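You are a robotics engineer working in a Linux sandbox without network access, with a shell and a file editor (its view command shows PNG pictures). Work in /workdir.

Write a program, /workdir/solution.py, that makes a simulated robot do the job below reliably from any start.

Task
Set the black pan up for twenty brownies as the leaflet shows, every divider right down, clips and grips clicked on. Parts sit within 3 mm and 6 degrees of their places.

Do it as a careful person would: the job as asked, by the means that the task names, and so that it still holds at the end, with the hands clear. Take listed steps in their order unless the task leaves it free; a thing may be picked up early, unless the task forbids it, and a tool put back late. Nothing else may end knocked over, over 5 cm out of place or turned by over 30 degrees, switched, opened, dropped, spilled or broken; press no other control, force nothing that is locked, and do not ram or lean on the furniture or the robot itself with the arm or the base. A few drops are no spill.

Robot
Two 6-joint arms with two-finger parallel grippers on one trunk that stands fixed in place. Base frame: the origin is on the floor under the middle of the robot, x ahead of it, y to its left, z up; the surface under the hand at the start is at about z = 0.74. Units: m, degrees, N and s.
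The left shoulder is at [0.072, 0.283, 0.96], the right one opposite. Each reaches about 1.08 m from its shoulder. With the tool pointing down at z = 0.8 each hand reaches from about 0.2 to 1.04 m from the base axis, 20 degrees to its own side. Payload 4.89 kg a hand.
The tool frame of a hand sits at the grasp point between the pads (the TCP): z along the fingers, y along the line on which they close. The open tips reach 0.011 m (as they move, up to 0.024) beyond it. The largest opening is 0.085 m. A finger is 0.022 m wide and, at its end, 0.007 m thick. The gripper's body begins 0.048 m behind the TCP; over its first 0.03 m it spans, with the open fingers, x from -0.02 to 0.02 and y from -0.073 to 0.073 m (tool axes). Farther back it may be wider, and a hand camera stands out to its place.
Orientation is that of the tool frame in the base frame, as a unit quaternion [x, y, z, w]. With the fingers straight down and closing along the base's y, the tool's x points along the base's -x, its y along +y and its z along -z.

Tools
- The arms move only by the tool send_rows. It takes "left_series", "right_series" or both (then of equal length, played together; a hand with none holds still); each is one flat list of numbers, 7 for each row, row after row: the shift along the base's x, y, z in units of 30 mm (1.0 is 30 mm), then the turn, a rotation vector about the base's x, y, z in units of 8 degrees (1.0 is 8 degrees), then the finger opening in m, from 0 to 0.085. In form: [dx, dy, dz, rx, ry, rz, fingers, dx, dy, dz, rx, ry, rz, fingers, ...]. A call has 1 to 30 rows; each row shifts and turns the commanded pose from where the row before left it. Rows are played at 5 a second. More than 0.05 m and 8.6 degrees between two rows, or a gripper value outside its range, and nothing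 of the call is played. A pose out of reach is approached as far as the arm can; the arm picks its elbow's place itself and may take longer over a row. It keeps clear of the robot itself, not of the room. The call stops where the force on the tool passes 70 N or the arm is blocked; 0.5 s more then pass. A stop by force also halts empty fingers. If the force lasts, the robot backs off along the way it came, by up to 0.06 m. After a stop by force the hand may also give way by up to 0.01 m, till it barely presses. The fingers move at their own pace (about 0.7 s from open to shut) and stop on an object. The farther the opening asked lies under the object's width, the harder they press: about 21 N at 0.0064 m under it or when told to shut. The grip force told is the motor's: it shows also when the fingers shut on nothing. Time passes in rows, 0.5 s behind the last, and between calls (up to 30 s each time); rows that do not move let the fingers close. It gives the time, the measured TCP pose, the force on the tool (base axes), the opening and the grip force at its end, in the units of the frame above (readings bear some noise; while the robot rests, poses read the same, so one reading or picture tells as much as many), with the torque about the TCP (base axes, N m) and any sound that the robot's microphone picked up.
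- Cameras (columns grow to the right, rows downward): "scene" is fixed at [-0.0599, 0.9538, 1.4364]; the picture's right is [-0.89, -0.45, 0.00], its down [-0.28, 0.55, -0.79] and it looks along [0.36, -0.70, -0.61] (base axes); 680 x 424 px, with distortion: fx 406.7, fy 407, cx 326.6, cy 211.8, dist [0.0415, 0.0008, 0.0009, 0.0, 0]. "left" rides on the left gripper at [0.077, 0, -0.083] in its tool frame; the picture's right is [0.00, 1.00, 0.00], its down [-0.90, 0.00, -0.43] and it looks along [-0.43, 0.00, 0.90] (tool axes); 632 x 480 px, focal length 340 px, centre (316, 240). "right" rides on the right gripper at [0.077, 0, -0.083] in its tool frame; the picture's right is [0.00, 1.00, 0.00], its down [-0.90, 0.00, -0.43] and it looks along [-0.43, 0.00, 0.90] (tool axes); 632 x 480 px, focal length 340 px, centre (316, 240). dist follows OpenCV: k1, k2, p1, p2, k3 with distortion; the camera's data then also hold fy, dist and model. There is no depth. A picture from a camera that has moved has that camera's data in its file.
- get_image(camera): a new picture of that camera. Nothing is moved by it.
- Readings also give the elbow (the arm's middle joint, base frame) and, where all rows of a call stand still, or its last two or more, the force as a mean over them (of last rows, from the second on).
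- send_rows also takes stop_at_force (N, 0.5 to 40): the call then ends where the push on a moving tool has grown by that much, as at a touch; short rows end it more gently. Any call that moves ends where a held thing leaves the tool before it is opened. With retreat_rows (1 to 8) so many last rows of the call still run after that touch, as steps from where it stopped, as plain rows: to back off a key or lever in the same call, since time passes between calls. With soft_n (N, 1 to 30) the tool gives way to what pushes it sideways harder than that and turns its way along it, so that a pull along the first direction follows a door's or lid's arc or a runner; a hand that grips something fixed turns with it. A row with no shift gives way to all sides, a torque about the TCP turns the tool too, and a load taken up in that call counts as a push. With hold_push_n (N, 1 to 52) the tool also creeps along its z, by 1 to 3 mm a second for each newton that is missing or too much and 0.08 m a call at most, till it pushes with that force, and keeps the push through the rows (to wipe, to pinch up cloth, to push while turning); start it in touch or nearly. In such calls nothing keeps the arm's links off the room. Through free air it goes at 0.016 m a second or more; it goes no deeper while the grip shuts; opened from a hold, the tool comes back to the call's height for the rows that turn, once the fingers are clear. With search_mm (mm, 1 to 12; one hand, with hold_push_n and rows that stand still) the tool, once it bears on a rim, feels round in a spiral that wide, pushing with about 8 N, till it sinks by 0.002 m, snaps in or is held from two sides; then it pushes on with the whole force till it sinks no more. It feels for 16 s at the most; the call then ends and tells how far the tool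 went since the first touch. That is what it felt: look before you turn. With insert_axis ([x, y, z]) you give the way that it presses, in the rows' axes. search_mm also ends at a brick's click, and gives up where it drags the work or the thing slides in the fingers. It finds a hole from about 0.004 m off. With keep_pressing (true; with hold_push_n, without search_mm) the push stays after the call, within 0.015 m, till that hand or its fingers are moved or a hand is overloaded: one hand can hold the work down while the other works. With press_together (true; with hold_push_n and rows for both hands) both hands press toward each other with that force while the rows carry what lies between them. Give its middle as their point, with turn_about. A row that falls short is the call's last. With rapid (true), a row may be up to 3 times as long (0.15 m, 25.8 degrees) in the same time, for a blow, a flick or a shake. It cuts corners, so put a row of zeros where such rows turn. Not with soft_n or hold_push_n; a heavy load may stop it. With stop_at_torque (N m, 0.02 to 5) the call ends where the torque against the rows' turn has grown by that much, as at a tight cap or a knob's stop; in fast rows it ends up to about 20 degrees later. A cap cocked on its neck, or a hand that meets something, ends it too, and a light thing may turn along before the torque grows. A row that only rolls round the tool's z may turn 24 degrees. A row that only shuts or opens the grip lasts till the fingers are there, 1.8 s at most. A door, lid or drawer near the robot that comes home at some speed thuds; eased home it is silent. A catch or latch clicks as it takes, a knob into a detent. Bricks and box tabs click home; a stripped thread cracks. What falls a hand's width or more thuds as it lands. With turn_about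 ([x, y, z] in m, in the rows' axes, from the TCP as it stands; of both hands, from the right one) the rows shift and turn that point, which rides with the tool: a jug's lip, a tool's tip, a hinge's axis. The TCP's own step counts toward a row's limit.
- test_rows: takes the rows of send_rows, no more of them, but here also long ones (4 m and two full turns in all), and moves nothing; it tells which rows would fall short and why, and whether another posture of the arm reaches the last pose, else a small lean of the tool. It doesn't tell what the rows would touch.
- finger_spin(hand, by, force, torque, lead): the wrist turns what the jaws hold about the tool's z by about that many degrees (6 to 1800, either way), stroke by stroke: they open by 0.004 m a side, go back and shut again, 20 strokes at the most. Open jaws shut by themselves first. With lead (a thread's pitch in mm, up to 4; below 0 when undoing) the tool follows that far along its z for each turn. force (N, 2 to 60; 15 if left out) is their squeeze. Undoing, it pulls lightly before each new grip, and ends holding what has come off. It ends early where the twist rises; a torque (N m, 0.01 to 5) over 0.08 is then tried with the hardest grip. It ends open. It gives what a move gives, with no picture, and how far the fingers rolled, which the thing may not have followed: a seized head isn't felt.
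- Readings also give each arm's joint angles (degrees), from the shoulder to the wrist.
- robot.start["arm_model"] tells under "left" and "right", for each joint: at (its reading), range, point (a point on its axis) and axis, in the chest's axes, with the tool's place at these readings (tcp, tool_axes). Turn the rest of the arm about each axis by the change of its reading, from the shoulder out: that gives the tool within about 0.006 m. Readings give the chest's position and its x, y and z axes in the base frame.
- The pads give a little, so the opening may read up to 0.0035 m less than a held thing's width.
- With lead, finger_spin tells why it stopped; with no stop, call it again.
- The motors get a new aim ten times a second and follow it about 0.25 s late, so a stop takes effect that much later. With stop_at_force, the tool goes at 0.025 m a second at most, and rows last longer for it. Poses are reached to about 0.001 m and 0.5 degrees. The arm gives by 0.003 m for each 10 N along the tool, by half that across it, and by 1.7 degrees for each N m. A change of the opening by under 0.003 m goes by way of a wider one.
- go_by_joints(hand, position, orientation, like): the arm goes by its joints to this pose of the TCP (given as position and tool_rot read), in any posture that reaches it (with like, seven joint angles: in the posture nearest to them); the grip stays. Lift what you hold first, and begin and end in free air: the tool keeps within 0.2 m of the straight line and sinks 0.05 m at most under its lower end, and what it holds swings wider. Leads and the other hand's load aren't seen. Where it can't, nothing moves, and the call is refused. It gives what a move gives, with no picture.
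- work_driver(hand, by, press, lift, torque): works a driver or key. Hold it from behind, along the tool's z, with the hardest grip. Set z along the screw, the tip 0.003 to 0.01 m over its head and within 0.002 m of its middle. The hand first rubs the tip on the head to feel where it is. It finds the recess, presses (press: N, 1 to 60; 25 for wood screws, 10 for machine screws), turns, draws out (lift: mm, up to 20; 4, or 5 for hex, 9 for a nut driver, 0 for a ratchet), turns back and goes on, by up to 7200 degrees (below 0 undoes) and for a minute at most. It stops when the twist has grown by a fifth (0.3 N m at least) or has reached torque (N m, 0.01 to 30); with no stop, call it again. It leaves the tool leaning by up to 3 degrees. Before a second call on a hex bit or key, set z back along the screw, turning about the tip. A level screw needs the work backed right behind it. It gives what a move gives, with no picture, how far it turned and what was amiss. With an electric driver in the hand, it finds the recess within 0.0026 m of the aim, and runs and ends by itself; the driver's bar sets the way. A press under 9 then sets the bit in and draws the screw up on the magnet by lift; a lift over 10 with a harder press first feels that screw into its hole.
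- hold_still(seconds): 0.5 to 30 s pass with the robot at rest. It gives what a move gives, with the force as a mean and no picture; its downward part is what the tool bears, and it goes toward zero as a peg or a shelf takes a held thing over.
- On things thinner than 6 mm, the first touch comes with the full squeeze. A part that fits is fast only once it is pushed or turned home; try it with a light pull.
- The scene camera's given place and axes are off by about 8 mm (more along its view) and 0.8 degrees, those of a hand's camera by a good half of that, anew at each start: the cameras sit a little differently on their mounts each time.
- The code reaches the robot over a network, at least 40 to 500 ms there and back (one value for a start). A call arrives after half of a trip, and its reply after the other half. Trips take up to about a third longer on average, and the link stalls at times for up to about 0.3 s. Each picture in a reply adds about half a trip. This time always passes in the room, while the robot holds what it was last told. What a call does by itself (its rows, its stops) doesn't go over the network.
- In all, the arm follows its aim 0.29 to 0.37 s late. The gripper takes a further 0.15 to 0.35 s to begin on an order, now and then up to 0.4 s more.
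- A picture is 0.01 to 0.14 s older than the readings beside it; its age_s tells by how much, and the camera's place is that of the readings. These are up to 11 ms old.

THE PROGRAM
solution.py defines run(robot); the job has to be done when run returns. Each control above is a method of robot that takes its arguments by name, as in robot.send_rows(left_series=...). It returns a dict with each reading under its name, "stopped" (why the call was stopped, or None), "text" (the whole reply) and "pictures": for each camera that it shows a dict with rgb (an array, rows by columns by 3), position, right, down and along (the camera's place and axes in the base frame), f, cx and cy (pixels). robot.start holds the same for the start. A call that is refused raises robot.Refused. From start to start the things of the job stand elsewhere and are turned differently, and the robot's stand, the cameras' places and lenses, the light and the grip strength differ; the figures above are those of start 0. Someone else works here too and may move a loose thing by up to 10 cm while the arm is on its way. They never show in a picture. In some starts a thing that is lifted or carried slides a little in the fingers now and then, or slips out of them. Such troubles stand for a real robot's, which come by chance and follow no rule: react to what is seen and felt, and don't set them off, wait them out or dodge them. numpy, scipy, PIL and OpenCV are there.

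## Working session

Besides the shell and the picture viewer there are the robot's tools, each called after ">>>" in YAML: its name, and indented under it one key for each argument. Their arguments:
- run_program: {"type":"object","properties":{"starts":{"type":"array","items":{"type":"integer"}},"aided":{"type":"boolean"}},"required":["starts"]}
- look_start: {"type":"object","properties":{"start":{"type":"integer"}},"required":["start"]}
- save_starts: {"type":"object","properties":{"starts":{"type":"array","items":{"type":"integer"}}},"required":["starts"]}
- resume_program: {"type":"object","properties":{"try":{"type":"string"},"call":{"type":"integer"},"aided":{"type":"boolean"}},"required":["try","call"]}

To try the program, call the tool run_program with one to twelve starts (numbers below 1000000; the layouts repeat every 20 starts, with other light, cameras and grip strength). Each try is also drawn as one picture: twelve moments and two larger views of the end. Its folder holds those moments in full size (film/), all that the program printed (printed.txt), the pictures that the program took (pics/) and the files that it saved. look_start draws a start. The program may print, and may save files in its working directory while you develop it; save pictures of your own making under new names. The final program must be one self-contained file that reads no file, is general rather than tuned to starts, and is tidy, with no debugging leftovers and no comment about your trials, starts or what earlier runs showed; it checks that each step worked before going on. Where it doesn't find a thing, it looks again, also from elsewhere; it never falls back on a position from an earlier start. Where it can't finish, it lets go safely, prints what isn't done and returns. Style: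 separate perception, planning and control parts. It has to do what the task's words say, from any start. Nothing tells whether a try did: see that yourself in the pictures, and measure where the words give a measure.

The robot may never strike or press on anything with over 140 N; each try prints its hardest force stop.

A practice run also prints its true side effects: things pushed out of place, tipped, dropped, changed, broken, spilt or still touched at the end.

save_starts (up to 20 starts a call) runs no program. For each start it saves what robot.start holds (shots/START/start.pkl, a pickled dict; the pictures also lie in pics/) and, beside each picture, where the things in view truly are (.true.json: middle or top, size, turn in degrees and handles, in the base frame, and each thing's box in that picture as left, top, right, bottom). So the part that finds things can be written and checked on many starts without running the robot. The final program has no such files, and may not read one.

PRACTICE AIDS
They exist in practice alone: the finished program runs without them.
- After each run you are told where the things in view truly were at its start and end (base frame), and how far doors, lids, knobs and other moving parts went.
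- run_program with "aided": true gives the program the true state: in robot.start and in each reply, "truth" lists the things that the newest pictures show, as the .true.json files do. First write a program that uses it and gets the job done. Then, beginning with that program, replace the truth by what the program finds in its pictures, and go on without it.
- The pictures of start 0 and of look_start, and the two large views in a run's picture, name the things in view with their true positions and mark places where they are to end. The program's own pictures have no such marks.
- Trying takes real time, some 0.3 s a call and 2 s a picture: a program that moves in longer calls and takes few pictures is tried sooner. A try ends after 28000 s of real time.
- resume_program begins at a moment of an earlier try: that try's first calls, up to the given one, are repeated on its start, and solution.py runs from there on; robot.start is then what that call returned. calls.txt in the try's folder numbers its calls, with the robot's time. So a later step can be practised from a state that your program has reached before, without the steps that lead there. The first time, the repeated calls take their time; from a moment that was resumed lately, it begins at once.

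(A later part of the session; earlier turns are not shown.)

```bash
cd /workdir; cat src/b_perception.py
```

```text
# ======================================================================================
# Perception
# ======================================================================================

CAMERA_TILT = 25.5
CAMERA_IN_TOOL = pose(0.077, 0, -0.083, pitch=-CAMERA_TILT) @ pose(yaw=90)
ORIENTATIONS = 8
HIDDEN_SLITS = 0.08
MIRRORED = 0.9
FROM_AFAR = (40, 30, 22, 16, 10, 6, 4, 3, 2, 2)


def freedom(x, y, z, roll, pitch, yaw):
    """How far a pose may be off along (mm) and about (degrees) its own axes."""
    return np.r_[np.array([x, y, z]) * MM, np.radians([roll, pitch, yaw])]


STANDING = freedom(20, 20, 0.01, 0.005, 0.005, 20)
ANY_WAY = freedom(20, 20, 20, 20, 20, 20)
BARELY = freedom(0.7, 0.7, 0.3, 0.1, 0.1, 0.3)
IN_ITS_BASE = freedom(2, 2, 0.01, 0.005, 0.005, 1)
IN_THE_FINGERS = freedom(8, 0.7, 8, 1, 6, 0.5)
MOUNT_PLAY = freedom(4, 4, 4, 0.5, 0.5, 0.5)


def orientation(along):
    """Which of the orientations an edge has that runs this way in a picture."""
    return np.round(np.arctan2(along[..., 0], -along[..., 1]) * ORIENTATIONS / np.pi).astype(int) % ORIENTATIONS


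class Camera:
    """What is learnt about one hand's camera: its seat on the mount and its colour of the table."""

    def __init__(self):
        self.mount = np.eye(4)
        self.white = None


class View:
    """One picture of a hand's camera, with the pose of the tool that took it."""

    def __init__(self, camera, picture, tcp, opening, other_hand):
        self.camera = camera
        self.focal = np.array([picture['f'], picture.get('fy', picture['f'])])
        self.centre = np.array([picture['cx'], picture['cy']]) - 0.5
        rgb = np.asarray(picture['rgb'], np.float32)
        if picture.get('dist') is not None:
            matrix = np.array([[self.focal[0], 0, self.centre[0]], [0, self.focal[1], self.centre[1]], [0, 0, 1]])
            rgb = cv2.undistort(rgb, matrix, np.array(picture['dist'], float))
        axes = Rotation.from_matrix(np.array([picture['right'], picture['down'], picture['along']]).T)
        self.tool = pose(*tcp)
        self.tool[:3, :3] = axes.as_matrix() @ CAMERA_IN_TOOL[:3, :3].T
        self.size = np.array(rgb.shape[1::-1])
        self.blind = self._mask([(self.tool, gripper_boxes(opening)[3:]), other_hand])
        if camera.white is None:
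            pixels = rgb[~self.blind]
            low, high = np.percentile(pixels.sum(1), (50, 85))
            camera.white = np.median(pixels[(pixels.sum(1) >= low) & (pixels.sum(1) <= high)], axis=0)
        self.rgb = cv2.GaussianBlur(rgb, (0, 0), 0.5) / camera.white
        self.familiar = np.zeros((ORIENTATIONS, *self.size[::-1]), np.uint8)
        self._signals, self._responses = {}, {}

    @property
    def eye(self):
        return self.tool @ CAMERA_IN_TOOL @ self.camera.mount

    def project(self, points):
        local = apply(inverse(self.eye), points)
        return local[..., :2] / np.maximum(local[..., 2:], 1e-3) * self.focal + self.centre, local[..., 2]

    def rays(self, pixels):
        return np.c_[(pixels - self.centre) / self.focal, np.ones(len(pixels))] @ self.eye[:3, :3].T

    def shows(self, pixels, depths, border=4):
        inside = (depths > 0.02) & (pixels > border).all(-1) & (pixels < self.size - 1 - border).all(-1)
        return inside & ~self.at(self.blind, pixels)

    def at(self, image, pixels, *layer):
        index = np.clip(pixels + 0.5, 0, self.size - 1).astype(np.int32)
        return image[(*layer, index[..., 1], index[..., 0])]

    def _mask(self, bodies, margin=4):
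        mask = np.zeros(self.size[::-1], np.uint8)
        for frame, boxes in bodies:
            for points in corners(boxes):
                pixels, depths = self.project(apply(frame, points))
                if (depths > 0.005).sum() >= 3:
                    cv2.fillConvexPoly(mask, cv2.convexHull(pixels[depths > 0.005].astype(np.int32)), 1)
        return cv2.dilate(mask, np.ones((2 * margin + 1,) * 2, np.uint8)) > 0

    def discount(self, others):
        """Keeps the edges of things whose places are known out of later searches."""
        self.familiar[:], self._responses = 0, {}
        for shape, frame in others:
            pixels, depths = self.project(apply(frame, shape.lines))
            for ends in pixels[(depths > 0.02).all(1)]:
                for layer in orientation(ends[1] - ends[0]) + np.arange(-1, 2):
                    cv2.line(self.familiar[layer % ORIENTATIONS], *np.rint(ends).astype(int), 1, 4)

    def signal(self, colour):
        """An image that is high on things of this colour. Steel mirrors, so it has none of its own."""
        if colour not in self._signals:
            r, g, b = np.moveaxis(self.rgb, 2, 0)
            excess = {'teal': (g, r), 'red': (r, g), 'brass': (g, b), 'wood': (r, b)}
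            if colour in excess:
                more, less = excess[colour]
                image = np.clip((more - less) / (more + less + 0.1) / 0.3, 0, 1)[..., None]
            else:
                image = 1 - self.rgb.mean(2, keepdims=True) if colour == 'black' else self.rgb
            self._signals[colour] = np.ascontiguousarray(image, np.float32)
        return self._signals[colour]

    def likeness(self, colour):
        """From 0 to 1, how much each pixel looks like the colour."""
        key = 'like ' + colour
        if key not in self._signals:
            r, g, b = np.moveaxis(cv2.GaussianBlur(self.rgb, (0, 0), 1.0), 2, 0)
            light = (r + g + b) / 3
            grey = np.maximum(np.abs(r - b), np.abs(r - g)) / (light + 0.15) < 0.25
            wood = (r > 1.35 * b + 0.02) & (r < 1.75 * g)
            self._signals[key] = {
                'black': grey & (light < 0.45),
                'steel': np.maximum(grey, MIRRORED * wood) * (light > 0.22),
                'ink': light < 0.8 * cv2.dilate(light, np.ones((41, 41), np.uint8)),
                'teal': (g > 1.25 * r + 0.02) & (b > 1.15 * r),
                'red': (r > 1.6 * g + 0.03) & (b > 0.55 * g),
                'brass': (g > 1.5 * b + 0.02) & (r > g) & (r < 1.6 * g),
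                'wood': wood,
            }[colour].astype(np.float32)
        return self._signals[key]

    def edge_strength(self, colour, reach, pixels, along):
        """From 0 to 1, how strongly edges that run `along` show within `reach` of the pixels."""
        if (colour, reach) not in self._responses:
            image = cv2.GaussianBlur(self.signal(colour), (0, 0), 0.8).reshape(*self.size[::-1], -1)
            gy, gx = np.gradient(image, axis=(0, 1))
            best = (gx ** 2 + gy ** 2).argmax(2)[..., None]
            gx, gy = (np.take_along_axis(g, best, 2)[..., 0] for g in (gx, gy))
            strength = np.clip(np.hypot(gx, gy) / (0.03 if colour in ('steel', 'ink') else 0.08), 0, 1) * ~self.blind
            direction = np.arctan2(gy, gx)
            disc = cv2.getStructuringElement(cv2.MORPH_ELLIPSE, (2 * reach - 1,) * 2)
            layers = [strength * np.cos(direction - k * np.pi / ORIENTATIONS) ** 16 * (1 - 0.8 * self.familiar[k])
                      for k in range(ORIENTATIONS)]
            layers = [cv2.GaussianBlur(cv2.dilate(np.float32(layer), disc), (0, 0), reach / 2) for layer in layers]
            self._responses[colour, reach] = np.rint(255 * np.array(layers)).astype(np.uint8)
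        return self.at(self._responses[colour, reach], pixels, orientation(along)) / np.float32(255)


def contour(view, shape, frame, others):
    """The points of the shape's edges at which, in this view, it ends against something else.

    Gives the points (shape's frame), their pixels, and the normals that point off the shape.
    """
    points = apply(frame, shape.points)
    pixels, depths = view.project(points)
    along = view.project(points + shape.directions @ frame[:3, :3].T * MM)[0] - pixels
    length = np.linalg.norm(along, axis=1)
    keep = view.shows(pixels, depths) & (length * depths > 0.3 * MM * view.focal[0])
    index, pixels, depths = np.flatnonzero(keep), pixels[keep], depths[keep]
    normals = along[keep][:, ::-1] * [-1, 1] / length[keep, None]

    def depth(boxes, where, offset):
        rays = view.rays(pixels + offset * normals) @ where[:3, :3]
        return first_hit(apply(inverse(where), view.eye[:3, 3]), rays, boxes)

    plus, minus = depth(shape.boxes, frame, 0.1), depth(shape.boxes, frame, -0.1)
    normals = np.where((plus > minus)[:, None], normals, -normals)
    keep = (np.abs(np.minimum(plus, minus) - depths) < 2 * MM) & np.isinf(np.maximum(plus, minus))
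    index, pixels, depths, normals = index[keep], pixels[keep], depths[keep], normals[keep]
    keep = np.isinf(depth(shape.boxes, frame, 2.0))
    for other, where in others:
        keep &= np.minimum(depth(other.boxes, where, 1.5), depth(other.boxes, where, -1.5)) > depths - 1.5 * MM
    return shape.points[index[keep]], pixels[keep], normals[keep]


def edge_offsets(view, colour, pixels, normals, reach):
    """How far along each normal the picture's edge lies (NaN for none); near and strong edges win."""
    step = 0.25
    offsets = np.arange(-reach - 1.25, reach + 1.3, step)
    sideways = normals[:, ::-1] * [-1, 1]
    profile = 0
    for shift in (-1.5, 0, 1.5):
        grid = (pixels[:, None] + offsets[:, None] * normals[:, None] + shift * sideways[:, None]).astype(np.float32)
        values = cv2.remap(view.signal(colour), grid, None, cv2.INTER_CUBIC, borderMode=cv2.BORDER_REPLICATE)
        profile = profile + values.reshape(len(pixels), len(offsets), -1) / 3
    drop = profile[:, :-6] - profile[:, 6:]
    slope = np.sqrt((drop ** 2).mean(2)) if colour == 'steel' else np.maximum(drop[..., 0], 0)
    offsets = offsets[4:-4]
    before, here, after = slope[:, :-2], slope[:, 1:-1], slope[:, 2:]
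    peak = (here >= before) & (here > after) & (here > (0.025 if colour == 'steel' else 0.06))
    merit = np.where(peak, np.sqrt(here) * np.exp(-(offsets / reach) ** 2), 0)
    rows, best = np.arange(len(pixels)), merit.argmax(1)
    a, b, c = before[rows, best], here[rows, best], after[rows, best]
    summit = offsets[best] + step / 2 * (a - c) / np.minimum(a - 2 * b + c, -1e-9)
    return np.where(merit[rows, best] > 0, summit, np.nan)


class Fit:
    """A fitted pose, the share of the expected edge points that show, their number, and its uncertainty."""

    def __init__(self, frame, support, count, spread):
        self.pose, self.support, self.count, self.spread = frame, support, count, spread

    def holds(self, support=0.6, count=30):
        return self.support >= support and self.count >= count


def fit(views, shape, frame, play=STANDING, others=(), reaches=(8, 5, 3, 2, 2), calibrate=False):
    """Moves the shape till its contour lies on the pictures' edges.

    With `calibrate` the cameras' mounts are fitted along with it.
    """
    cameras = list({id(view.camera): view.camera for view in views}.values()) if calibrate else []
    prior = 1 / np.concatenate([play, [0.4]] + [MOUNT_PLAY] * len(cameras)) ** 2
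    guess, swell, support, count, information = frame, 0.0, 0.0, 0, np.diag(prior)
    for reach in reaches:
        matches, count = [], 0
        for view in views:
            points, pixels, normals = contour(view, shape, frame, others)
            if len(points):
                offsets = edge_offsets(view, shape.colour, pixels + swell * normals, normals, reach) + swell
                found = np.isfinite(offsets)
                matches.append((view, points[found], (pixels + offsets[:, None] * normals)[found], normals[found]))
                count += len(points)
        if sum(len(match[1]) for match in matches) < 6:
            return Fit(guess, 0.0, count, play)
        for _ in range(4):
            rows, misses = [], []
            for view, points, targets, normals in matches:
                local = apply(inverse(view.eye) @ frame, points)
                pull = normals * view.focal / local[:, 2:]
                pull = np.c_[pull, -(pull * local[:, :2]).sum(1) / local[:, 2]]
                on_shape = pull @ view.eye[:3, :3].T @ frame[:3, :3]
                on_mount = -np.c_[pull, np.cross(local, pull)]
                rows.append(np.hstack([on_shape, np.cross(points, on_shape), np.ones((len(points), 1))]
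                                      + [on_mount * (camera is view.camera) for camera in cameras]))
                misses.append(((targets - view.project(apply(frame, points))[0]) * normals).sum(1) - swell)
            rows, misses = np.vstack(rows), np.concatenate(misses)
            weights = 0.5 / (1 + (misses / max(0.5, reach / 4)) ** 2)
            state = np.concatenate([untwist(inverse(guess) @ frame), [swell]] + [untwist(c.mount) for c in cameras])
            information = rows.T @ (rows * weights[:, None]) + np.diag(prior)
            step = np.linalg.solve(information, rows.T @ (weights * misses) - prior * state)
            frame, swell = frame @ twist(step[:6]), float(np.clip(swell + step[6], -1.2, 1.2))
            for camera, change in zip(cameras, step[7:].reshape(-1, 6)):
                camera.mount = camera.mount @ twist(change)
        support = (np.abs(misses) < 1.2).sum() / count
    return Fit(frame, support, count, np.sqrt(np.diag(np.linalg.inv(information))[:6]))


def rate(views, shape, frames, reach):
    """For many poses at once, how well the shape's colour and outline show there (0 to 1)."""
    points, directions = shape.outline
    scores = []

    def project(view, chunk, model):
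        relative = (inverse(view.eye) @ chunk).astype(np.float32)
        local = model.astype(np.float32) @ relative[:, :3, :3].transpose(0, 2, 1) + relative[:, None, :3, 3]
        pixels = local[..., :2] / np.maximum(local[..., 2:], 1e-3) * np.float32(view.focal) + np.float32(view.centre)
        return pixels, view.shows(pixels, local[..., 2])

    for chunk in np.array_split(frames, 1 + len(frames) // 3000):
        total = count = 0
        for view in views:
            pixels, seen = project(view, chunk, shape.patches)
            likeness = view.at(view.likeness(shape.colour), pixels)
            total, count = total + (likeness * seen).sum(1), count + seen.sum(1)
        score = (total + 0.2) / (count + 0.5)
        likely = score > 0.4
        total = count = 0
        for view in views:
            pixels, seen = project(view, chunk[likely], points)
            along = project(view, chunk[likely], points + directions * 5 * MM)[0] - pixels
            strength = view.edge_strength(shape.colour, reach, pixels, along)
            total, count = total + (strength * seen).sum(1), count + seen.sum(1)
        score[likely] *= total / np.maximum(count + 4, 0.7 * len(points))
        scores.append(score * likely)
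    return np.concatenate(scores)


def distinct(frames, scores, shape, number, apart, allowed=None):
    """The best-rated poses that differ from each other; half a turn makes no difference."""
    extent = np.diag(shape.size) / 2
    chosen = []
    for index in np.argsort(-scores)[:3000]:
        middle, axes = apply(frames[index], shape.middle), extent @ frames[index][:3, :3].T
        differences = (np.linalg.norm(middle - m) + np.linalg.norm([axes - a, axes + a], axis=2).min(0).max()
                       for _, m, a in chosen)
        if all(difference > apart for difference in differences) and (allowed is None or allowed(frames[index])):
            chosen.append((index, middle, axes))
            if len(chosen) == number:
                break
    return frames[[index for index, _, _ in chosen]]


def climb(views, shape, frame, play, random):
    """Improves a pose by trying ever smaller changes. Gives the pose and its rating."""
    free = (play > freedom(1, 1, 1, 1, 1, 1)) * np.r_[[1.0] * 3, np.minimum(1 / shape.size.max() * 2, [40] * 3)]
    for reach, size in ((6, 6 * MM), (6, 4 * MM), (4, 3 * MM), (2, 2 * MM), (2, 1 * MM)):
        steps = random.normal(size=(40 * np.count_nonzero(free), 6)) * free * size
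        steps[0] = 0
        changes = np.tile(np.eye(4), (len(steps), 1, 1))
        changes[:, :3, :3], changes[:, :3, 3] = Rotation.from_rotvec(steps[:, 3:]).as_matrix(), steps[:, :3]
        scores = rate(views, shape, frame @ changes, reach)
        frame = frame @ changes[scores.argmax()]
    return frame, scores.max()


def search(views, shape, frames, play=STANDING, others=(), number=8, allowed=None):
    """Looks for the shape at and near these poses. Gives (rating, fit) pairs, the best first."""
    if not len(frames):
        return []
    random, found = np.random.default_rng(0), []
    for frame in distinct(frames, rate(views, shape, frames, 6), shape, number, 0.02, allowed):
        frame, _ = climb(views, shape, frame, play, random)
        result = fit(views, shape, frame, play, others, reaches=(4, 3, 2, 2))
        found.append((rate(views, shape, result.pose[None], 2)[0], result))
    return sorted(found, key=lambda pair: -pair[0] * pair[1].support)


def standing_poses(views, shape, centre, radius, turn=180):
    """Upright poses on the table round a place, wherever the views show some of the shape's colour."""
    size = shape.size.max()
    step = np.clip(size / 20, 5 * MM, 12 * MM)
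    line = np.arange(-radius, radius + step / 2, step)
    places = np.stack(np.meshgrid(line + centre[0], line + centre[1], [TABLE_Z]), -1).reshape(-1, 3)
    likely = np.zeros(len(places), bool)
    for view in views:
        pixels, depths = view.project(places + [0, 0, shape.patches[:, 2].mean()])
        near = cv2.dilate(view.likeness(shape.colour), np.ones((5, 5), np.uint8))
        likely |= view.shows(pixels, depths) & (view.at(near, pixels) > 0) | (size > 0.1) & view.at(view.blind, pixels)
    turns = np.array([pose(yaw=yaw) for yaw in np.arange(0, turn, np.degrees(2 * step / size))])
    frames = np.tile(turns, (likely.sum(), 1, 1))
    frames[:, :3, 3] = np.repeat(places[likely], len(turns), axis=0)
    return frames


def straight_edges(views, colour, centre, radius, number=60):
    """Straight edges in space near a place that several views agree on, as pairs of end points."""
    heights = TABLE_Z + np.arange(0, 0.12, 0.006)
    lows, highs = (grid.ravel() for grid in np.meshgrid(*[np.arange(len(heights))] * 2))
    shares = np.linspace(0.1, 0.9, 7)[:, None]
    found = []
    for source in views:
        image = np.clip(source.signal(colour).mean(2) * 170, 0, 255).astype(np.uint8)
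        segments = cv2.createLineSegmentDetector().detect(image)[0]
        for ends in () if segments is None else segments.reshape(-1, 2, 2):
            length, rays, eye = np.linalg.norm(ends[1] - ends[0]), source.rays(ends), source.eye[:3, 3]
            known = source.at(source.familiar, ends[0] + (ends[1] - ends[0]) * shares, orientation(ends[1] - ends[0]))
            if length < 18 or rays[:, 2].max() > -0.2 or known.mean() > 0.7:
                continue
            first, last = (eye + np.outer(heights - eye[2], ray / ray[2]) for ray in rays)
            if np.linalg.norm((first[5] + last[5])[:2] / 2 - centre[:2]) > radius:
                continue
            points, score = first[lows, None] * (1 - shares) + last[highs, None] * shares, 0
            for view in views:
                pixels, depths = view.project(points)
                strength = view.edge_strength(colour, 2, pixels, pixels[:, -1:] - pixels[:, :1])
                score = score + np.where(view.shows(pixels, depths), strength, 0.3).mean(1)
            best = (score - 0.01 * np.abs(lows - highs)).argmax()
            found.append((score[best] + length / 400, first[lows[best]], last[highs[best]]))
    return [ends for _, *ends in sorted(found, key=lambda edge: -edge[0])[:number]]


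def fallen_poses(views, shape, centre, radius):
    """Poses of a part, lying any way round a place, that put one of its long edges on an edge in the views."""
    frames, rolls = [np.empty((0, 4, 4))], range(-40, 41, 4) if shape is INSERT else range(0, 360, 15)
    for ends in straight_edges(views, shape.colour, centre, radius + shape.size[0] / 4):
        for first, last in (ends, ends[::-1]) if shape is INSERT else (ends,):
            x, y, z = last - first
            line = pose(*(first + last) / 2, np.degrees(np.arctan2(y, x)), np.degrees(np.arctan2(-z, np.hypot(x, y))))
            slack = max(0.005, shape.size[0] - np.linalg.norm(last - first)) / 2
            rolled = np.array([line @ pose(roll=roll) for roll in rolls])
            shifts = np.linspace(-slack, slack, 3 + int(slack / 0.006))
            frames += [rolled @ pose(shift, shape.high[1]) for shift in shifts]
    frames = np.concatenate(frames)
    return frames[np.linalg.norm(frames[:, :2, 3] - centre[:2], axis=1) < radius]


def slit_contrast(views, shape, frame):
    """How clearly the notches or the groove show where this pose has them; None if they face away."""
    contrasts = []
    for view in views:
        pixels, depths = view.project(apply(frame, shape.slits))
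        to_eye = apply(inverse(frame), view.eye[:3, 3])
        facing = abs(to_eye[1]) if shape in DIVIDERS else -to_eye[2]
        seen = view.shows(pixels, depths).all(1) & view.at(view.likeness(shape.colour), pixels[:, ::2]).all(1)
        if facing > 0.3 * np.linalg.norm(to_eye) and seen.any():
            before, middle, after = np.log(view.at(view.rgb, pixels[seen]) + 0.05).transpose(1, 0, 2)
            ridge = np.abs(middle - (before + after) / 2) - np.abs(before - after) / 2
            contrasts.append(np.maximum(ridge, 0).mean())
    return np.mean(contrasts) if contrasts else None


def right_way_round(views, world, thing, frame):
    """Of the fits that fill about the same space, the one that rests best and has its slits where they show."""
    shape, candidates = thing.shape, []
    for roll in (0, 180) if shape in DIVIDERS else (0, 90, 180, 270):
        rolled = frame @ pose(*shape.middle, roll=roll) @ pose(*-shape.middle)
        result = fit(views, shape, rolled, ANY_WAY, world.others(thing), reaches=(4, 3, 2, 2))
        contrast = slit_contrast(views, shape, result.pose)
        unrest = abs(world.clearance(shape.boxes, result.pose, thing)) / 0.025 if shape in BLOCKS else 0
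        candidates.append(((HIDDEN_SLITS if contrast is None else contrast) + 0.5 * result.support - unrest, result))
    return max(candidates, key=lambda pair: pair[0])[1]


def best_fit(views, shape, frame, play, others):
    """The best fit near a pose that may be a centimetre off."""
    fits = [fit(views, shape, frame, play, others, reaches=(4, 3, 2, 2))]
    if fits[0].support < 0.85:
        fits += [fit(views, shape, frame, play, others, reaches=(12, 8, 5, 3, 2, 2))]
        fits += [result for _, result in search(views, shape, frame[None], play, others)]
    return max(fits, key=lambda result: result.support)


def recognise(views, world, thing, frames, play):
    """The fit, at or near one of these poses, at which the thing shows and can rest; None if there is none.

    A clip or a grip may overlap what it rests on by the depth of its groove; the pan is unmistakable anywhere.
    """
    def rests(frame, slack=4 * MM):
        overlap = {CLIP: 9 * MM, GRIP: 9 * MM, PAN: np.inf}.get(thing.shape, 4 * MM)
        clearance = world.clearance(thing.shape.boxes, frame, thing)
        return frame[0, 3] > TABLE_NEAR_EDGE and -overlap - slack < clearance < 5 * MM + slack

    for rating, result in search(views, thing.shape, frames, play, world.others(thing), 10, rests):
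        if rating > 0.2 and result.holds() and rests(result.pose, 0):
            return result
    return None


def standing_pose(views, world, thing, centre, radius):
    """The pose of a thing that stands on the table round a place; None if it doesn't show."""
    result = recognise(views, world, thing, standing_poses(views, thing.shape, centre, radius), STANDING)
    return result and result.pose


def any_pose(views, world, thing, centre, radius, likely=()):
    """The pose of a part that lies any way round a place; None if it doesn't show.

    One of the `likely` poses, or standing on the table, is preferred where it fits about as well.
    """
    shape, others = thing.shape, world.others(thing)
    for view in views:
        view.discount(others)
    frames = np.concatenate([poses(views, shape, centre, radius) for poses in (fallen_poses, standing_poses)])
    result = recognise(views, world, thing, frames, ANY_WAY)
    if result is None:
        return None
    if shape is not INSERT:
        result = right_way_round(views, world, thing, result.pose)
    upright = pose(*result.pose[:2, 3], TABLE_Z, heading(result.pose))
    for frame, play in [(frame, BARELY) for frame in likely] + [(upright, STANDING)]:
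        frame = nearest_turn(frame, result.pose)
        if distance(frame, result.pose) < 0.012 and angle(frame, result.pose) < 15:
            simple = fit(views, shape, frame, play, others, reaches=(3, 2, 2))
            if simple.support > result.support - 0.1:
                return simple.pose if play is STANDING else frame
    return raised(result.pose, max(0, TABLE_Z - lowest(shape.boxes, result.pose)))


def leaflet_pose(views):
    """Where the leaflet stands, facing the robot; None if it doesn't show."""
    frames = np.array([pose(x, y, TABLE_Z, yaw) for x, y, yaw in itertools.product(
        np.arange(0.55, 1.05, 0.015), np.arange(-0.25, 0.55, 0.015), np.arange(-114, -65, 6))])
    random = np.random.default_rng(0)
    found = [climb(views, LEAFLET, frame, STANDING, random)
             for frame in distinct(frames, rate(views, LEAFLET, frames, 6), LEAFLET, 4, 0.04)]
    frame, rating = max(found, key=lambda pair: pair[1])
    return frame if rating > 0.45 else None


def brassiness(views, frame):
    """How much brass shows where a short divider at this pose would be."""
    shares = []
    for view in views:
        pixels, depths = view.project(apply(frame, SHORT.patches))
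        shares += list(view.at(view.likeness('brass'), pixels)[view.shows(pixels, depths)])
    return np.mean(shares) if shares else 0.0
```

```bash
cd /workdir; cat src/a_geometry.py; ls dev; cat dev/mk.sh; cat dev/x_log.py
```

```text
"""Sets the divided brownie pan up: insert, long and short dividers, rim clips, handle grips.

Parts of this file: geometry, perception, planning, control, and the job that ties them together.
Poses are 4 x 4 matrices in the base frame; lengths are metres and angles degrees.
"""
import functools
import itertools

import cv2
import numpy as np
from scipy.spatial.transform import Rotation

# ======================================================================================
# Geometry
# ======================================================================================

MM = 0.001
TABLE_Z, TABLE_NEAR_EDGE = 0.74, 0.18
HANDS = ('left', 'right')


def pose(x=0.0, y=0.0, z=0.0, yaw=0.0, pitch=0.0, roll=0.0):
    result = np.eye(4)
    result[:3, :3] = Rotation.from_euler('ZYX', [yaw, pitch, roll], degrees=True).as_matrix()
    result[:3, 3] = x, y, z
    return result


def twist(step):
    """The pose of a shift step[:3] and a rotation vector step[3:] (radians)."""
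    result = np.eye(4)
    result[:3, :3] = Rotation.from_rotvec(step[3:]).as_matrix()
    result[:3, 3] = step[:3]
    return result


def untwist(frame):
    return np.r_[frame[:3, 3], Rotation.from_matrix(frame[:3, :3]).as_rotvec()]


def inverse(frame):
    result = np.eye(4)
    result[:3, :3] = frame[:3, :3].T
    result[:3, 3] = -frame[:3, 3] @ frame[:3, :3]
    return result


def apply(frame, points):
    return np.asarray(points) @ frame[:3, :3].T + frame[:3, 3]


def raised(frame, height):
    return pose(z=height) @ frame


def heading(frame):
    return np.degrees(np.arctan2(frame[1, 0], frame[0, 0]))


def tilt(frame):
    return np.degrees(np.arccos(np.clip(frame[2, 2], -1, 1)))


def standing(frame):
    return tilt(frame) < 0.5 and abs(frame[2, 3] - TABLE_Z) < 0.5 * MM


def distance(a, b):
    return np.linalg.norm(a[:3, 3] - b[:3, 3])


def angle(a, b):
    return np.degrees(np.linalg.norm(untwist(inverse(a) @ b)[3:]))


def wrap(degrees, period=360.0):
    return (degrees + period / 2) % period - period / 2


HALF_TURN = pose(yaw=180)
FINGERS_DOWN = pose(pitch=180)


def box(x0, x1, y0, y1, z0, z1):
    """Low and high corner of a box that is given in millimetres."""
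    return np.sort(np.array([[x0, y0, z0], [x1, y1, z1]]) * MM, axis=0)


def corners(boxes):
    pick = np.array(list(itertools.product((0, 1), repeat=3)))
    return boxes[:, pick, np.arange(3)]


def lowest(boxes, frame):
    return apply(frame, corners(boxes))[..., 2].min()


def box_edges(boxes):
    pairs = [(a, a | bit) for a in range(8) for bit in (1, 2, 4) if not a & bit]
    return corners(boxes)[:, pairs].reshape(-1, 2, 3)


def sample(segments, spacing):
    """Points along the segments, and the unit direction at each."""
    points, directions = [], []
    for start, end in segments:
        length = np.linalg.norm(end - start)
        count = max(1, round(length / spacing))
        points.append(start + np.outer((np.arange(count) + 0.5) / count, end - start))
        directions.append(np.tile((end - start) / length, (count, 1)))
    return np.vstack(points), np.vstack(directions)


def path(*points):
    """Segments through points that are given in millimetres."""
    points = np.array(points) * MM
    return list(zip(points[:-1], points[1:]))


def first_hit(origin, rays, boxes):
    """For each ray, the multiple of it at which it first meets one of the boxes."""
    steps = (boxes[None] - origin) / np.where(np.abs(rays) < 1e-12, 1e-12, rays)[:, None, None, :]
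    enter, leave = steps.min(2).max(2), steps.max(2).min(2)
    return np.where((enter < leave) & (leave > 0), enter, np.inf).min(1)


class Shape:
    """A thing as boxes in its own frame: origin under its middle, x along it, z up.

    outline: the edges that show from any side above it; patches: points that show its colour;
    slits: points in its notches or its groove, each between two points on the metal or plastic beside it.
    """

    def __init__(self, name, colour, boxes, outline, patches, slits=(), spacing=4 * MM, upright_edges=True):
        self.name, self.colour, self.boxes = name, colour, np.array(boxes)
        edges = box_edges(self.boxes)
        lengths = np.abs(edges[:, 1] - edges[:, 0])
        keep = (lengths.max(1) > 6 * MM) & (upright_edges | (lengths[:, 2] == 0))
        self.points, self.directions = sample(edges[keep], spacing)
        self.lines = np.concatenate([edges, outline])
        self.outline = sample(outline, sum(np.linalg.norm(b - a) for a, b in outline) / 64)
        self.patches, self.slits = np.array(patches) * MM, np.array(slits) * MM
        self.corners = corners(self.boxes).reshape(-1, 3)
        self.low, self.high = self.corners.min(0), self.corners.max(0)
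        self.middle, self.size = (self.low + self.high) / 2, self.high - self.low


def pan_shape():
    boxes, outline = [box(-123.7, 123.7, -97.7, 97.7, 4.5, 7)], []
    for s in (1, -1):
        boxes += [box(-123.7, 123.7, 94.7 * s, 97.7 * s, 4.5, 56.2), box(120.7 * s, 123.7 * s, -97.7, 97.7, 4.5, 56.2),
                  box(123.7 * s, 163.6 * s, -45.1, 45.1, 45.6, 47.6), box(150.8 * s, 154 * s, -40, 40, 47.6, 55.5)]
        outline += path((124 * s, 45, 47), (164 * s, 45, 47), (164 * s, -45, 47), (124 * s, -45, 47))
        outline += path((124, 45 * s, 56), (124, 98 * s, 56), (-124, 98 * s, 56), (-124, 45 * s, 56))
    patches = [(x, y, 45) for x in (-110, -50, 50, 110) for y in (-92, 92)]
    patches += [(x, y, 47) for x in (-145, -132, 132, 145) for y in (-25, 25)]
    return Shape('pan', 'black', boxes, outline, patches, upright_edges=False)


def insert_shape():
    boxes, outline = [box(-119, 119, -93, 93, 0, 3)], []
    for s in (1, -1):
        boxes += [box(116 * s, 119 * s, -93, 93, 0, 42), box(116 * s, 119 * s, -26, 26, 42, 80)]
        outline += path((-116, 93 * s, 2), (116, 93 * s, 2)) + path((118 * s, -26, 80), (118 * s, 26, 80))
        outline += path((118, 93 * s, 2), (118, 93 * s, 42), (118, 26 * s, 42))
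        outline += path((-118, 93 * s, 2), (-118, 93 * s, 42), (-118, 26 * s, 42))
    return Shape('insert', 'steel', boxes, outline, [(x, y, 3) for x in (-80, -27, 27, 80) for y in (-65, 0, 65)])


def holder_shape():
    cuts = [-118] + [y + side for y in HOLDER_ROWS for side in (-2, 2)] + [118]
    boxes = [box(-80, 80, -118, 118, 0, 8)]
    boxes += [box(53 * s, 63 * s, a, b, 8, 22) for s in (1, -1) for a, b in zip(cuts[::2], cuts[1::2])]
    outline = path((80, 118, 6), (-80, 118, 6), (-80, -118, 6), (80, -118, 6), (80, 118, 6))
    patches = [(x, y, 12) for x in (-65, 0, 65) for y in (-110, -50, 0, 50, 110)]
    return Shape('holder', 'wood', boxes, outline, patches)


def leaflet_shape():
    """The leaning board as a flight of steps; it is known by its lower row of panels and their drawings."""
    def on_board(aside, up):
        return aside, -96.5 + up * np.sin(np.radians(27)), up * np.cos(np.radians(27))

    steps = [on_board(0, up) for up in range(0, 298, 33)]
    boxes = [box(-210, 210, low[1], 96.5, low[2], high[2]) for low, high in zip(steps, steps[1:])]
    lines = [[(-201, up), (201, up)] for up in (11, 146)] + [[(x, 11), (x, 146)] for x in np.linspace(-201, 201, 5)]
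    lines.append([(113, 38), (185, 38), (185, 96), (113, 96), (113, 38)])
    outline = [segment for line in lines for segment in path(*(on_board(*point) for point in line))]
    patches = [on_board(x + dx, up + dz) for x, up in ((-152, 60), (-53, 60), (48, 76), (149, 67))
               for dx, dz in ((-28, 0), (28, 0), (0, 16), (0, -16))]
    return Shape('leaflet', 'ink', boxes, outline, patches, spacing=50 * MM)


def divider_shape(name, colour, half, notches, notched, whole):
    """A plate that is whole between the heights `whole` and has its notches between those of `notched`."""
    cuts = [-half] + [x + side for x in notches for side in (-1.5, 1.5)] + [half]
    boxes = [box(-half, half, -1, 1, *whole)] + [box(a, b, -1, 1, *notched) for a, b in zip(cuts[::2], cuts[1::2])]
    outline = path((-half, 0, 0), (half, 0, 0), (half, 0, 40), (-half, 0, 40), (-half, 0, 0))
    patches = [(x * half, 0, z) for x in (-0.85, -0.4, 0.4, 0.85) for z in (10, 30)]
    slits = [[(x + side, 0, notched[0] + z) for side in (-5, 0, 5)] for x in notches for z in (5, 10, 15)]
    return Shape(name, colour, boxes, outline, patches, slits, spacing=3 * MM)


def block_shape(name, colour, half_length, half_width, height):
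    """A clip or a grip; the narrower top box stands for its rounded shoulders."""
    x, y, z = half_length, half_width, height
    boxes = [box(-x, x, -y, y, 0, z - 2), box(-x, x, 2 - y, y - 2, z - 2, z)]
    outline = path((x, y, z / 2), (-x, y, z / 2), (-x, -y, z / 2), (x, -y, z / 2), (x, y, z / 2))
    stations = np.linspace(-0.8, 0.8, 5) * x
    slits = [[(along, side, 0) for side in (2.5 - y, 0, y - 2.5)] for along in stations]
    return Shape(name, colour, boxes, outline, [(along, 0, z / 2) for along in stations], slits, spacing=2 * MM)


LONG_ROWS, SHORT_ROWS, HOLDER_ROWS = (46, 0, -46), (-69, -23, 23, 69), range(-99, 100, 33)
PAN, INSERT, HOLDER, LEAFLET = pan_shape(), insert_shape(), holder_shape(), leaflet_shape()
LONG = divider_shape('long divider', 'steel', 115, SHORT_ROWS, (20, 40), (0, 20))
SHORT = divider_shape('short divider', 'brass', 92, sorted(LONG_ROWS), (0, 20), (20, 40))
CLIP = block_shape('rim clip', 'teal', 29, 10, 16)
GRIP = block_shape('handle grip', 'red', 42, 11, 18)
DIVIDERS, BLOCKS = (LONG, SHORT), (CLIP, GRIP)


def tip_reach(opening):
    """How far the fingertips reach beyond the TCP; they swing back as they open."""
    return np.interp(opening, [0, 0.02, 0.04, 0.06, 0.085], [0.024, 0.0237, 0.0222, 0.0187, 0.011])


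@functools.lru_cache(maxsize=256)
def gripper_boxes(opening):
    """Fingers, linkage, body, camera and wrist in the tool frame."""
    gap, tip = opening / MM / 2, tip_reach(opening) / MM
    boxes = [box(-38, 38, -45, 45, -135, -65), box(-55, 55, -55, 55, -300, -135), box(55, 105, -25, 25, -125, -85)]
    for s in (1, -1):
        boxes += [box(-11, 11, gap * s, (gap + 8) * s, tip - 8, tip),
                  box(-11, 11, gap * s, (gap + 14) * s, tip - 40, tip - 8),
                  box(-15, 15, gap * s, (gap + 32) * s, tip - 58, tip - 38),
                  box(-20, 20, (gap * 0.6 + 3) * s, (gap * 0.5 + 52) * s, -78, tip - 56)]
    return np.array(boxes)


def gap(boxes, frame, other_boxes, other_frame):
    """At least how far two sets of boxes are apart; below zero they overlap by that much."""
    ours, theirs = frame[:3, :3].T, other_frame[:3, :3].T
    axes = np.vstack([ours, theirs, np.cross(ours[:, None], theirs[None]).reshape(-1, 3)])
    lengths = np.linalg.norm(axes, axis=1)
    axes = axes[lengths > 0.01] / lengths[lengths > 0.01, None]

    def spans(which, where):
        return apply(where, which.mean(1)) @ axes.T, (which[:, 1] - which[:, 0]) / 2 @ np.abs(axes @ where[:3, :3]).T

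    (middles, halves), (other_middles, other_halves) = spans(boxes, frame), spans(other_boxes, other_frame)
    return (np.abs(middles[:, None] - other_middles) - halves[:, None] - other_halves).max(2).min()


def nearest_turn(frame, like):
    """All things here look the same after half a turn; gives the pose that is nearer to `like`."""
    return min(frame, frame @ HALF_TURN, key=lambda variant: angle(variant, like))


class Thing:
    """A thing in the room. `on` is the thing that it sits in and moves with; a lost one has to be looked for."""

    def __init__(self, shape):
        self.shape, self.pose, self.on, self.lost = shape, None, None, True
        self.searches, self.failed_grasps = 0, []

    @property
    def middle(self):
        return apply(self.pose, self.shape.middle)

    @property
    def known(self):
        return not self.lost and (self.on is None or self.on.known)


class World:
    """Where the things are believed to be."""

    def __init__(self):
        shapes = [PAN, HOLDER, INSERT] + [LONG] * 3 + [SHORT] * 4 + [CLIP, GRIP] * 2 + [LEAFLET]
        self.things = [Thing(shape) for shape in shapes]
        self.pan, self.holder, self.insert, *_, self.leaflet = self.things
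        self.worktop = None

    def note_worktop(self):
        """Takes the rectangle that the standing things span as a part of the table that is sure to be there."""
        points = np.vstack([apply(frame, shape.corners) for shape, frame in self.others() if standing(frame)])
        self.worktop = points.min(0)[:2], points.max(0)[:2]

    def on_worktop(self, shape, frame):
        points = apply(frame, shape.corners)[:, :2]
        return (points > self.worktop[0]).all() and (points < self.worktop[1]).all()

    def put(self, thing, frame):
        for other in self.things:
            if other.on is thing:
                self.put(other, frame @ inverse(thing.pose) @ other.pose)
        thing.pose, thing.lost = frame, False

    def others(self, *without):
        return [(thing.shape, thing.pose) for thing in self.things if thing not in without and thing.known]

    def room(self, boxes, frame, *without):
        """At least how far the boxes are from the things, up to 5 cm."""
        points = apply(frame, corners(boxes).reshape(-1, 3))
        low, high, result = points.min(0), points.max(0), 0.05
        for shape, where in self.others(*without):
            theirs = apply(where, shape.corners)
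            if max((theirs.min(0) - high).max(), (low - theirs.max(0)).max()) < result:
                result = min(result, gap(boxes, frame, shape.boxes, where))
        return result

    def clearance(self, boxes, frame, *without):
        """Like `room`, but the table counts too."""
        return min(self.room(boxes, frame, *without), lowest(boxes, frame) - TABLE_Z)
P.pkl
P1.pkl
P2.pkl
P3.pkl
an.py
cal.pkl
chk.py
cmp.py
crop.py
cur.py
debug.py
e1.py
e10.py
e2.py
e3.py
e4.py
e5.py
e6.py
e7.py
e8.py
e9.py
ed.py
g1.py
g2.py
g3.py
g4.py
geo.py
keep.py
lay.py
lib0.py
lib1.py
lv.py
m0.png
m12.png
m18.png
m6.png
mk.sh
mont.py
mont2.py
off.py
p0.py
r1.py
r2.py
r3.py
r4.py
reg.py
rp.py
s.sh
slides.py
sol_035.py
sol_043.py
sol_045.py
sol_final_backup.py
src_034
src_v1
t1.py
t10.py
t11.py
t12.py
t2.py
t20.py
t21.py
t22.py
t23.py
t24.py
t25.py
t3.py
t4.py
t5.py
t6.py
t7.py
t8.py
t9.py
tol.py
tol2.py
v.png
v1.png
v2.png
x_drag.py
x_drop.py
x_flat.py
x_flip.py
x_ho.py
x_inner.py
x_ins.py
x_log.py
x_sag.py
x_sing.py
x_slide.py
#!/bin/bash
# mk.sh [debug [experiment.py]]
cd /workdir; cat src/*.py > solution.py
[ -n "$1" ] && cat dev/debug.py >> solution.py
[ -n "$2" ] && cat $2 >> solution.py
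python3 -c "import ast;ast.parse(open('solution.py').read())" && wc -l solution.py

_sc = seat_choices
def seat_choices(world, hand, load, tool, seat, *a):
    r = _sc(world, hand, load, tool, seat, *a)
    if seat.shape in BLOCKS:
        info = []
        for turn in (np.eye(4), HALF_TURN):
            there = load.tool_at(seat.pose @ turn)
            info.append('%.1f/%.1f' % (1000 * world.clearance(gripper_boxes(load.grasp.width + RELEASE), there, load.part), strain(hand, there)))
        log('   seat_choices', hand, len(r), info, load.grasp.frame[:3, 3] * 1000, _e(load.pose @ load.grasp.frame), 'insert', _e(inverse(world.pan.pose) @ nearest_turn(world.insert.pose, world.pan.pose)))
    return r
_wrap(Lookout, 'calibrate', None, lambda self, s, r: log('  calibrated', '%.2f' % _FITS[-1].support, [_e(a.camera.mount) for a in self.arms.values()], _true(self.world.pan)))
```

```bash
cd /workdir; cat dev/debug.py; cat dev/rp.py; cat dev/mont.py; cat dev/keep.py | head -40
```

```text
# ---- development harness (not part of the program) ----
import pickle as _pk, traceback as _tb, time as _time
np.set_printoptions(precision=1, suppress=True, linewidth=220)
_LOG = open('log.txt', 'w'); _N = [0]; _J = [None]; _TRUTH = {}
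def log(*a):
    print('%6.1f' % _J[0].arms['left'].readings['t'], *a, file=_LOG); _LOG.flush()
def _e(T):
    u = untwist(T); return np.r_[u[:3] * 1000, np.degrees(u[3:])]
_KEY = {'pan': 'baking pan', 'insert': 'insert', 'holder': 'holder'}
def _true(thing):
    L = [t for t in _J[0].arms['left'].readings.get('truth') or [] if _KEY.get(thing.shape.name, thing.shape.name) in t['name']]
    if not L or thing.pose is None: return ''
    t = min(L, key=lambda t: np.linalg.norm(t['centre'] - thing.middle))
    return 'err %s yaw %.1f tilt %.1f/%s' % ((thing.middle - t['centre']) * 1000, wrap(heading(thing.pose) - t['yaw'], 90), tilt(thing.pose), t['tilt'])
_look = Arm.look
def look(self):
    get = self.robot.get_image; keep = {}
    reply = get(camera=self.hand); self.readings.update(reply); p = reply['pictures'][self.hand]
    other = (self.other.pose, gripper_boxes(self.other.opening))
    v = View(self.camera, p, self.pose[:3, 3], self.opening, other)
    _N[0] += 1; v.n = _N[0]
    ok, png = cv2.imencode('.png', p['rgb'][..., ::-1]); open('%03d.png' % _N[0], 'wb').write(png.tobytes())
    _pk.dump(dict(pic={k: x for k, x in p.items() if k != 'rgb'}, hand=self.hand, tcp=self.pose[:3, 3], opening=self.opening, other=other, truth=reply.get('truth'),
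                  mount=self.camera.mount, white=self.camera.white, t=self.readings['t'],
                  world=[(t.shape.name, t.pose, t.lost, self.world.things.index(t.on) if t.on else None) for t in self.world.things]), open('%03d.pkl' % _N[0], 'wb'))
    log('   pic', _N[0], self.hand)
    return v
Arm.look = look
def _wrap(cls, name, before=None, after=None):
    f = getattr(cls, name)
    def g(self, *a, **k):
        s = before(self, *a, **k) if before else None
        try: r = f(self, *a, **k)
        except Setback as e:
            if not getattr(e, 'seen', 0): log('SETBACK in', name, e); e.seen = 1
            raise
        if after: after(self, s, r, *a, **k)
        return r
    setattr(cls, name, g)
_FITS = []
_fit0 = fit
def fit(*a, **k):
    r = _fit0(*a, **k); _FITS.append(r); return r
def _sup(): return ' '.join('%.2f/%d' % (f.support, f.count) for f in sorted(_FITS, key=lambda f: -f.support)[:2])
def _clear(self, *a, **k): _FITS.clear()
def _b_refit(self, views, thing, *a, **k): _FITS.clear(); return thing.pose.copy()
_wrap(Lookout, 'correct', _b_refit, lambda self, s, r, views, thing, *a, **k: log('  correct', thing.shape.name, r, _sup(), _e(inverse(s) @ thing.pose), _true(thing)))
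_wrap(Lookout, 'confirm', _clear, lambda self, s, r, views, thing: log('  confirm', thing.shape.name, _sup(), _true(thing)))
_wrap(Lookout, 'spot', lambda self, *a, **k: (_FITS.clear(), _time.time())[1], lambda self, s, r, views, thing, *a, **k: log('  spot', thing.shape.name, r, _sup(), _true(thing), '%.0fs' % (_time.time() - s), 'pics', [v.n for v in views], 'index', self.world.things.index(thing), a[1:], thing.pose is not None and thing.middle * 1000))
_wrap(Lookout, 'lose', lambda self, thing: log('  lose', thing.shape.name, _sup(), _true(thing)))
_wrap(Lookout, 'find', lambda self, thing: log(' find', thing.shape.name))
_wrap(Lookout, 'correct_load', lambda self, v, arm: (_FITS.clear(), arm.load.pose.copy())[1], lambda self, s, r, v, arm: (self.world.put(arm.load.part, arm.pose @ arm.load.pose), log('  inspect', _sup(), _e(inverse(s) @ arm.load.pose), _true(arm.load.part))))
_wrap(Job, 'fill', lambda self, seat: log('== fill', seat.shape.name, seat.frame[:3, 3] * 1000))
_wrap(Job, 'check_all', lambda self: log('== check'))
_wrap(Job, 'put_down', lambda self, arm: (log(' put_down', arm.hand), arm.load.part)[1], lambda self, s, r, arm: log('  down at', s.middle * 1000))
_wrap(Job, 'hand_over', lambda self, arm, frame, g: log(' hand_over', attitude(arm.hand, arm.load.tool_at(frame)), attitude(arm.other.hand, frame @ g.frame), 'at', g.frame[:3, 3] * 1000))
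_wrap(Job, 'pick', lambda self, arm, part, g, *a, **k: log(' pick', arm.hand, part.shape.name, part.middle * 1000, 'roll', g.roll, 'at', g.frame[:3, 3] * 1000, 'open %.0f' % (g.opening * 1000), 'att', attitude(arm.hand, part.pose @ g.frame)))
_wrap(Arm, 'grasp', None, lambda self, s, r, part, g: log('  held', r is not None, self.opening, self.readings[self.hand + '_finger_force'], r and _e(r.pose @ g.frame), self.readings[self.hand + '_wrist_force']))
for _m in ('lean_in', 'slot_in', 'click_on'):
    _wrap(Job, _m, None, lambda self, s, r, arm, seat, home, *a, _m=_m: log(' ', _m, r, _e(inverse(home) @ arm.pose @ arm.load.pose), arm.sounds[-60:]))
_wrap(Job, 'press_down', None, lambda self, s, r, arm, home, *a: log('  press', r))
_pc = pick_choices
def pick_choices(world, part):
    t = _time.time(); r = _pc(world, part); log('  choices', len(r), sum(c[2].fit_for_work for c in r), '%.1fs' % (_time.time() - t)); return r
_wrap(Arm, 'feel', None, lambda self, s, r, goal, force, *a, **k: log('    feel', force, r, _e(inverse(goal) @ self.pose), self.readings[self.hand + '_wrist_force'], self.readings[self.hand + '_ft_torque']))
_wrap(Arm, 'settle', lambda self, goal: self.readings['t'], lambda self, s, r, goal: log('    settle %.1fs' % (self.readings['t'] - s), _e(inverse(goal) @ self.pose)))
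_wrap(Arm, 'move', None, None)
_wrap(Arm, 'wipe', lambda self, *a: self.pose, lambda self, s, r, *a: log('  wipe', (self.pose - s)[:3, 3] * 1000, self.readings[self.hand + '_wrist_force'], self.readings['stopped']))
_send0 = Arm._send
def _send(self, rows, **k):
    r = _send0(self, rows, **k)
    if r and 'stop_at_force' not in k: log('    STOPPED', self.hand, self.readings['stopped'])
    return r
Arm._send = _send
_wrap(Arm, 'reaches', None, lambda self, s, r, *g: r or log('    no reach', self.hand, g[-1][:3, 3] * 1000, attitude(self.hand, g[-1])))
def run(robot):
    _J[0] = job = Job(robot)
    try: job.run() if 'experiment' not in globals() else experiment(job, robot)
    except Exception: print(_tb.format_exc()[-900:]); log(_tb.format_exc())
    import resource; log('RSS', resource.getrusage(resource.RUSAGE_SELF).ru_maxrss // 1024, 'CPU %.0f' % _time.process_time())
_wrap(Job, 'gauge', lambda self, arm, *a: arm.load.pose.copy(), lambda self, s, r, arm, *a: log('  gauge', _e(inverse(s) @ arm.load.pose)[2], arm.opening))
import json, sys, glob
exec(''.join(open(f).read() for f in sorted(glob.glob('/workdir/src/*.py'))))
np.set_printoptions(precision=2, suppress=True, linewidth=200)
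CAMS = {h: Camera() for h in HANDS}
def view(d, n, opening=0.085):
    f = glob.glob(f'{d}/pics/{n:03d}_*.png')[0]; hand = f.split('_')[-1][:-4]
    p = json.load(open(f[:-4] + '.json')); p['rgb'] = cv2.imread(f)[..., ::-1]
    eye = pose(*p['position']); eye[:3, :3] = Rotation.from_matrix(np.array([p['right'], p['down'], p['along']]).T).as_matrix()
    tool = eye @ inverse(CAMERA_IN_TOOL)
    other = parking('left' if hand == 'right' else 'right')
    v = View(CAMS[hand], p, tool[:3, 3], opening, (other, gripper_boxes(0.085))); v.n = n; v.bgr = cv2.imread(f)
    return v
def E(T):
    u = untwist(T); return np.r_[u[:3] * 1000, np.degrees(u[3:])]
def P(T): return np.r_[T[:3, 3] * 1000, heading(T), tilt(T)]
import cv2,numpy as np,sys
# mont.py dir gamma cols names...
d=sys.argv[1]; gam=float(sys.argv[2]); cols=int(sys.argv[3])
ims=[]
for n in sys.argv[4:]:
    im=cv2.imread(f'{d}/{n}.png')
    if im.shape[1]==632: im=im[::-1,::-1]
    im=cv2.resize((255*(im/255.)**gam).astype(np.uint8),(632,480))
    cv2.putText(im,n,(250,14),0,0.5,(255,0,0),1); ims.append(im)
while len(ims)%cols: ims.append(ims[0]*0)
cv2.imwrite('/workdir/dev/v.png',np.vstack([np.hstack(ims[i:i+cols]) for i in range(0,len(ims),cols)]))
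"""Sets the divided brownie pan up: insert, long and short dividers, rim clips, handle grips.

Parts of this file: geometry, perception, planning, control, and the job that ties them together.
Poses are 4 x 4 matrices in the base frame; lengths are metres and angles degrees.
"""
import functools
import itertools

import cv2
import numpy as np
from scipy.spatial.transform import Rotation

# ======================================================================================
# Geometry
# ======================================================================================

MM = 0.001
TABLE_Z, TABLE_NEAR_EDGE = 0.74, 0.18
HANDS = ('left', 'right')


def pose(x=0.0, y=0.0, z=0.0, yaw=0.0, pitch=0.0, roll=0.0):
    result = np.eye(4)
    result[:3, :3] = Rotation.from_euler('ZYX', [yaw, pitch, roll], degrees=True).as_matrix()
    result[:3, 3] = x, y, z
    return result


def twist(step):
    """The pose of a shift step[:3] and a rotation vector step[3:] (radians)."""
    result = np.eye(4)
    result[:3, :3] = Rotation.from_rotvec(step[3:]).as_matrix()
    result[:3, 3] = step[:3]
    return result


def untwist(frame):
    return np.r_[frame[:3, 3], Rotation.from_matrix(frame[:3, :3]).as_rotvec()]
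```

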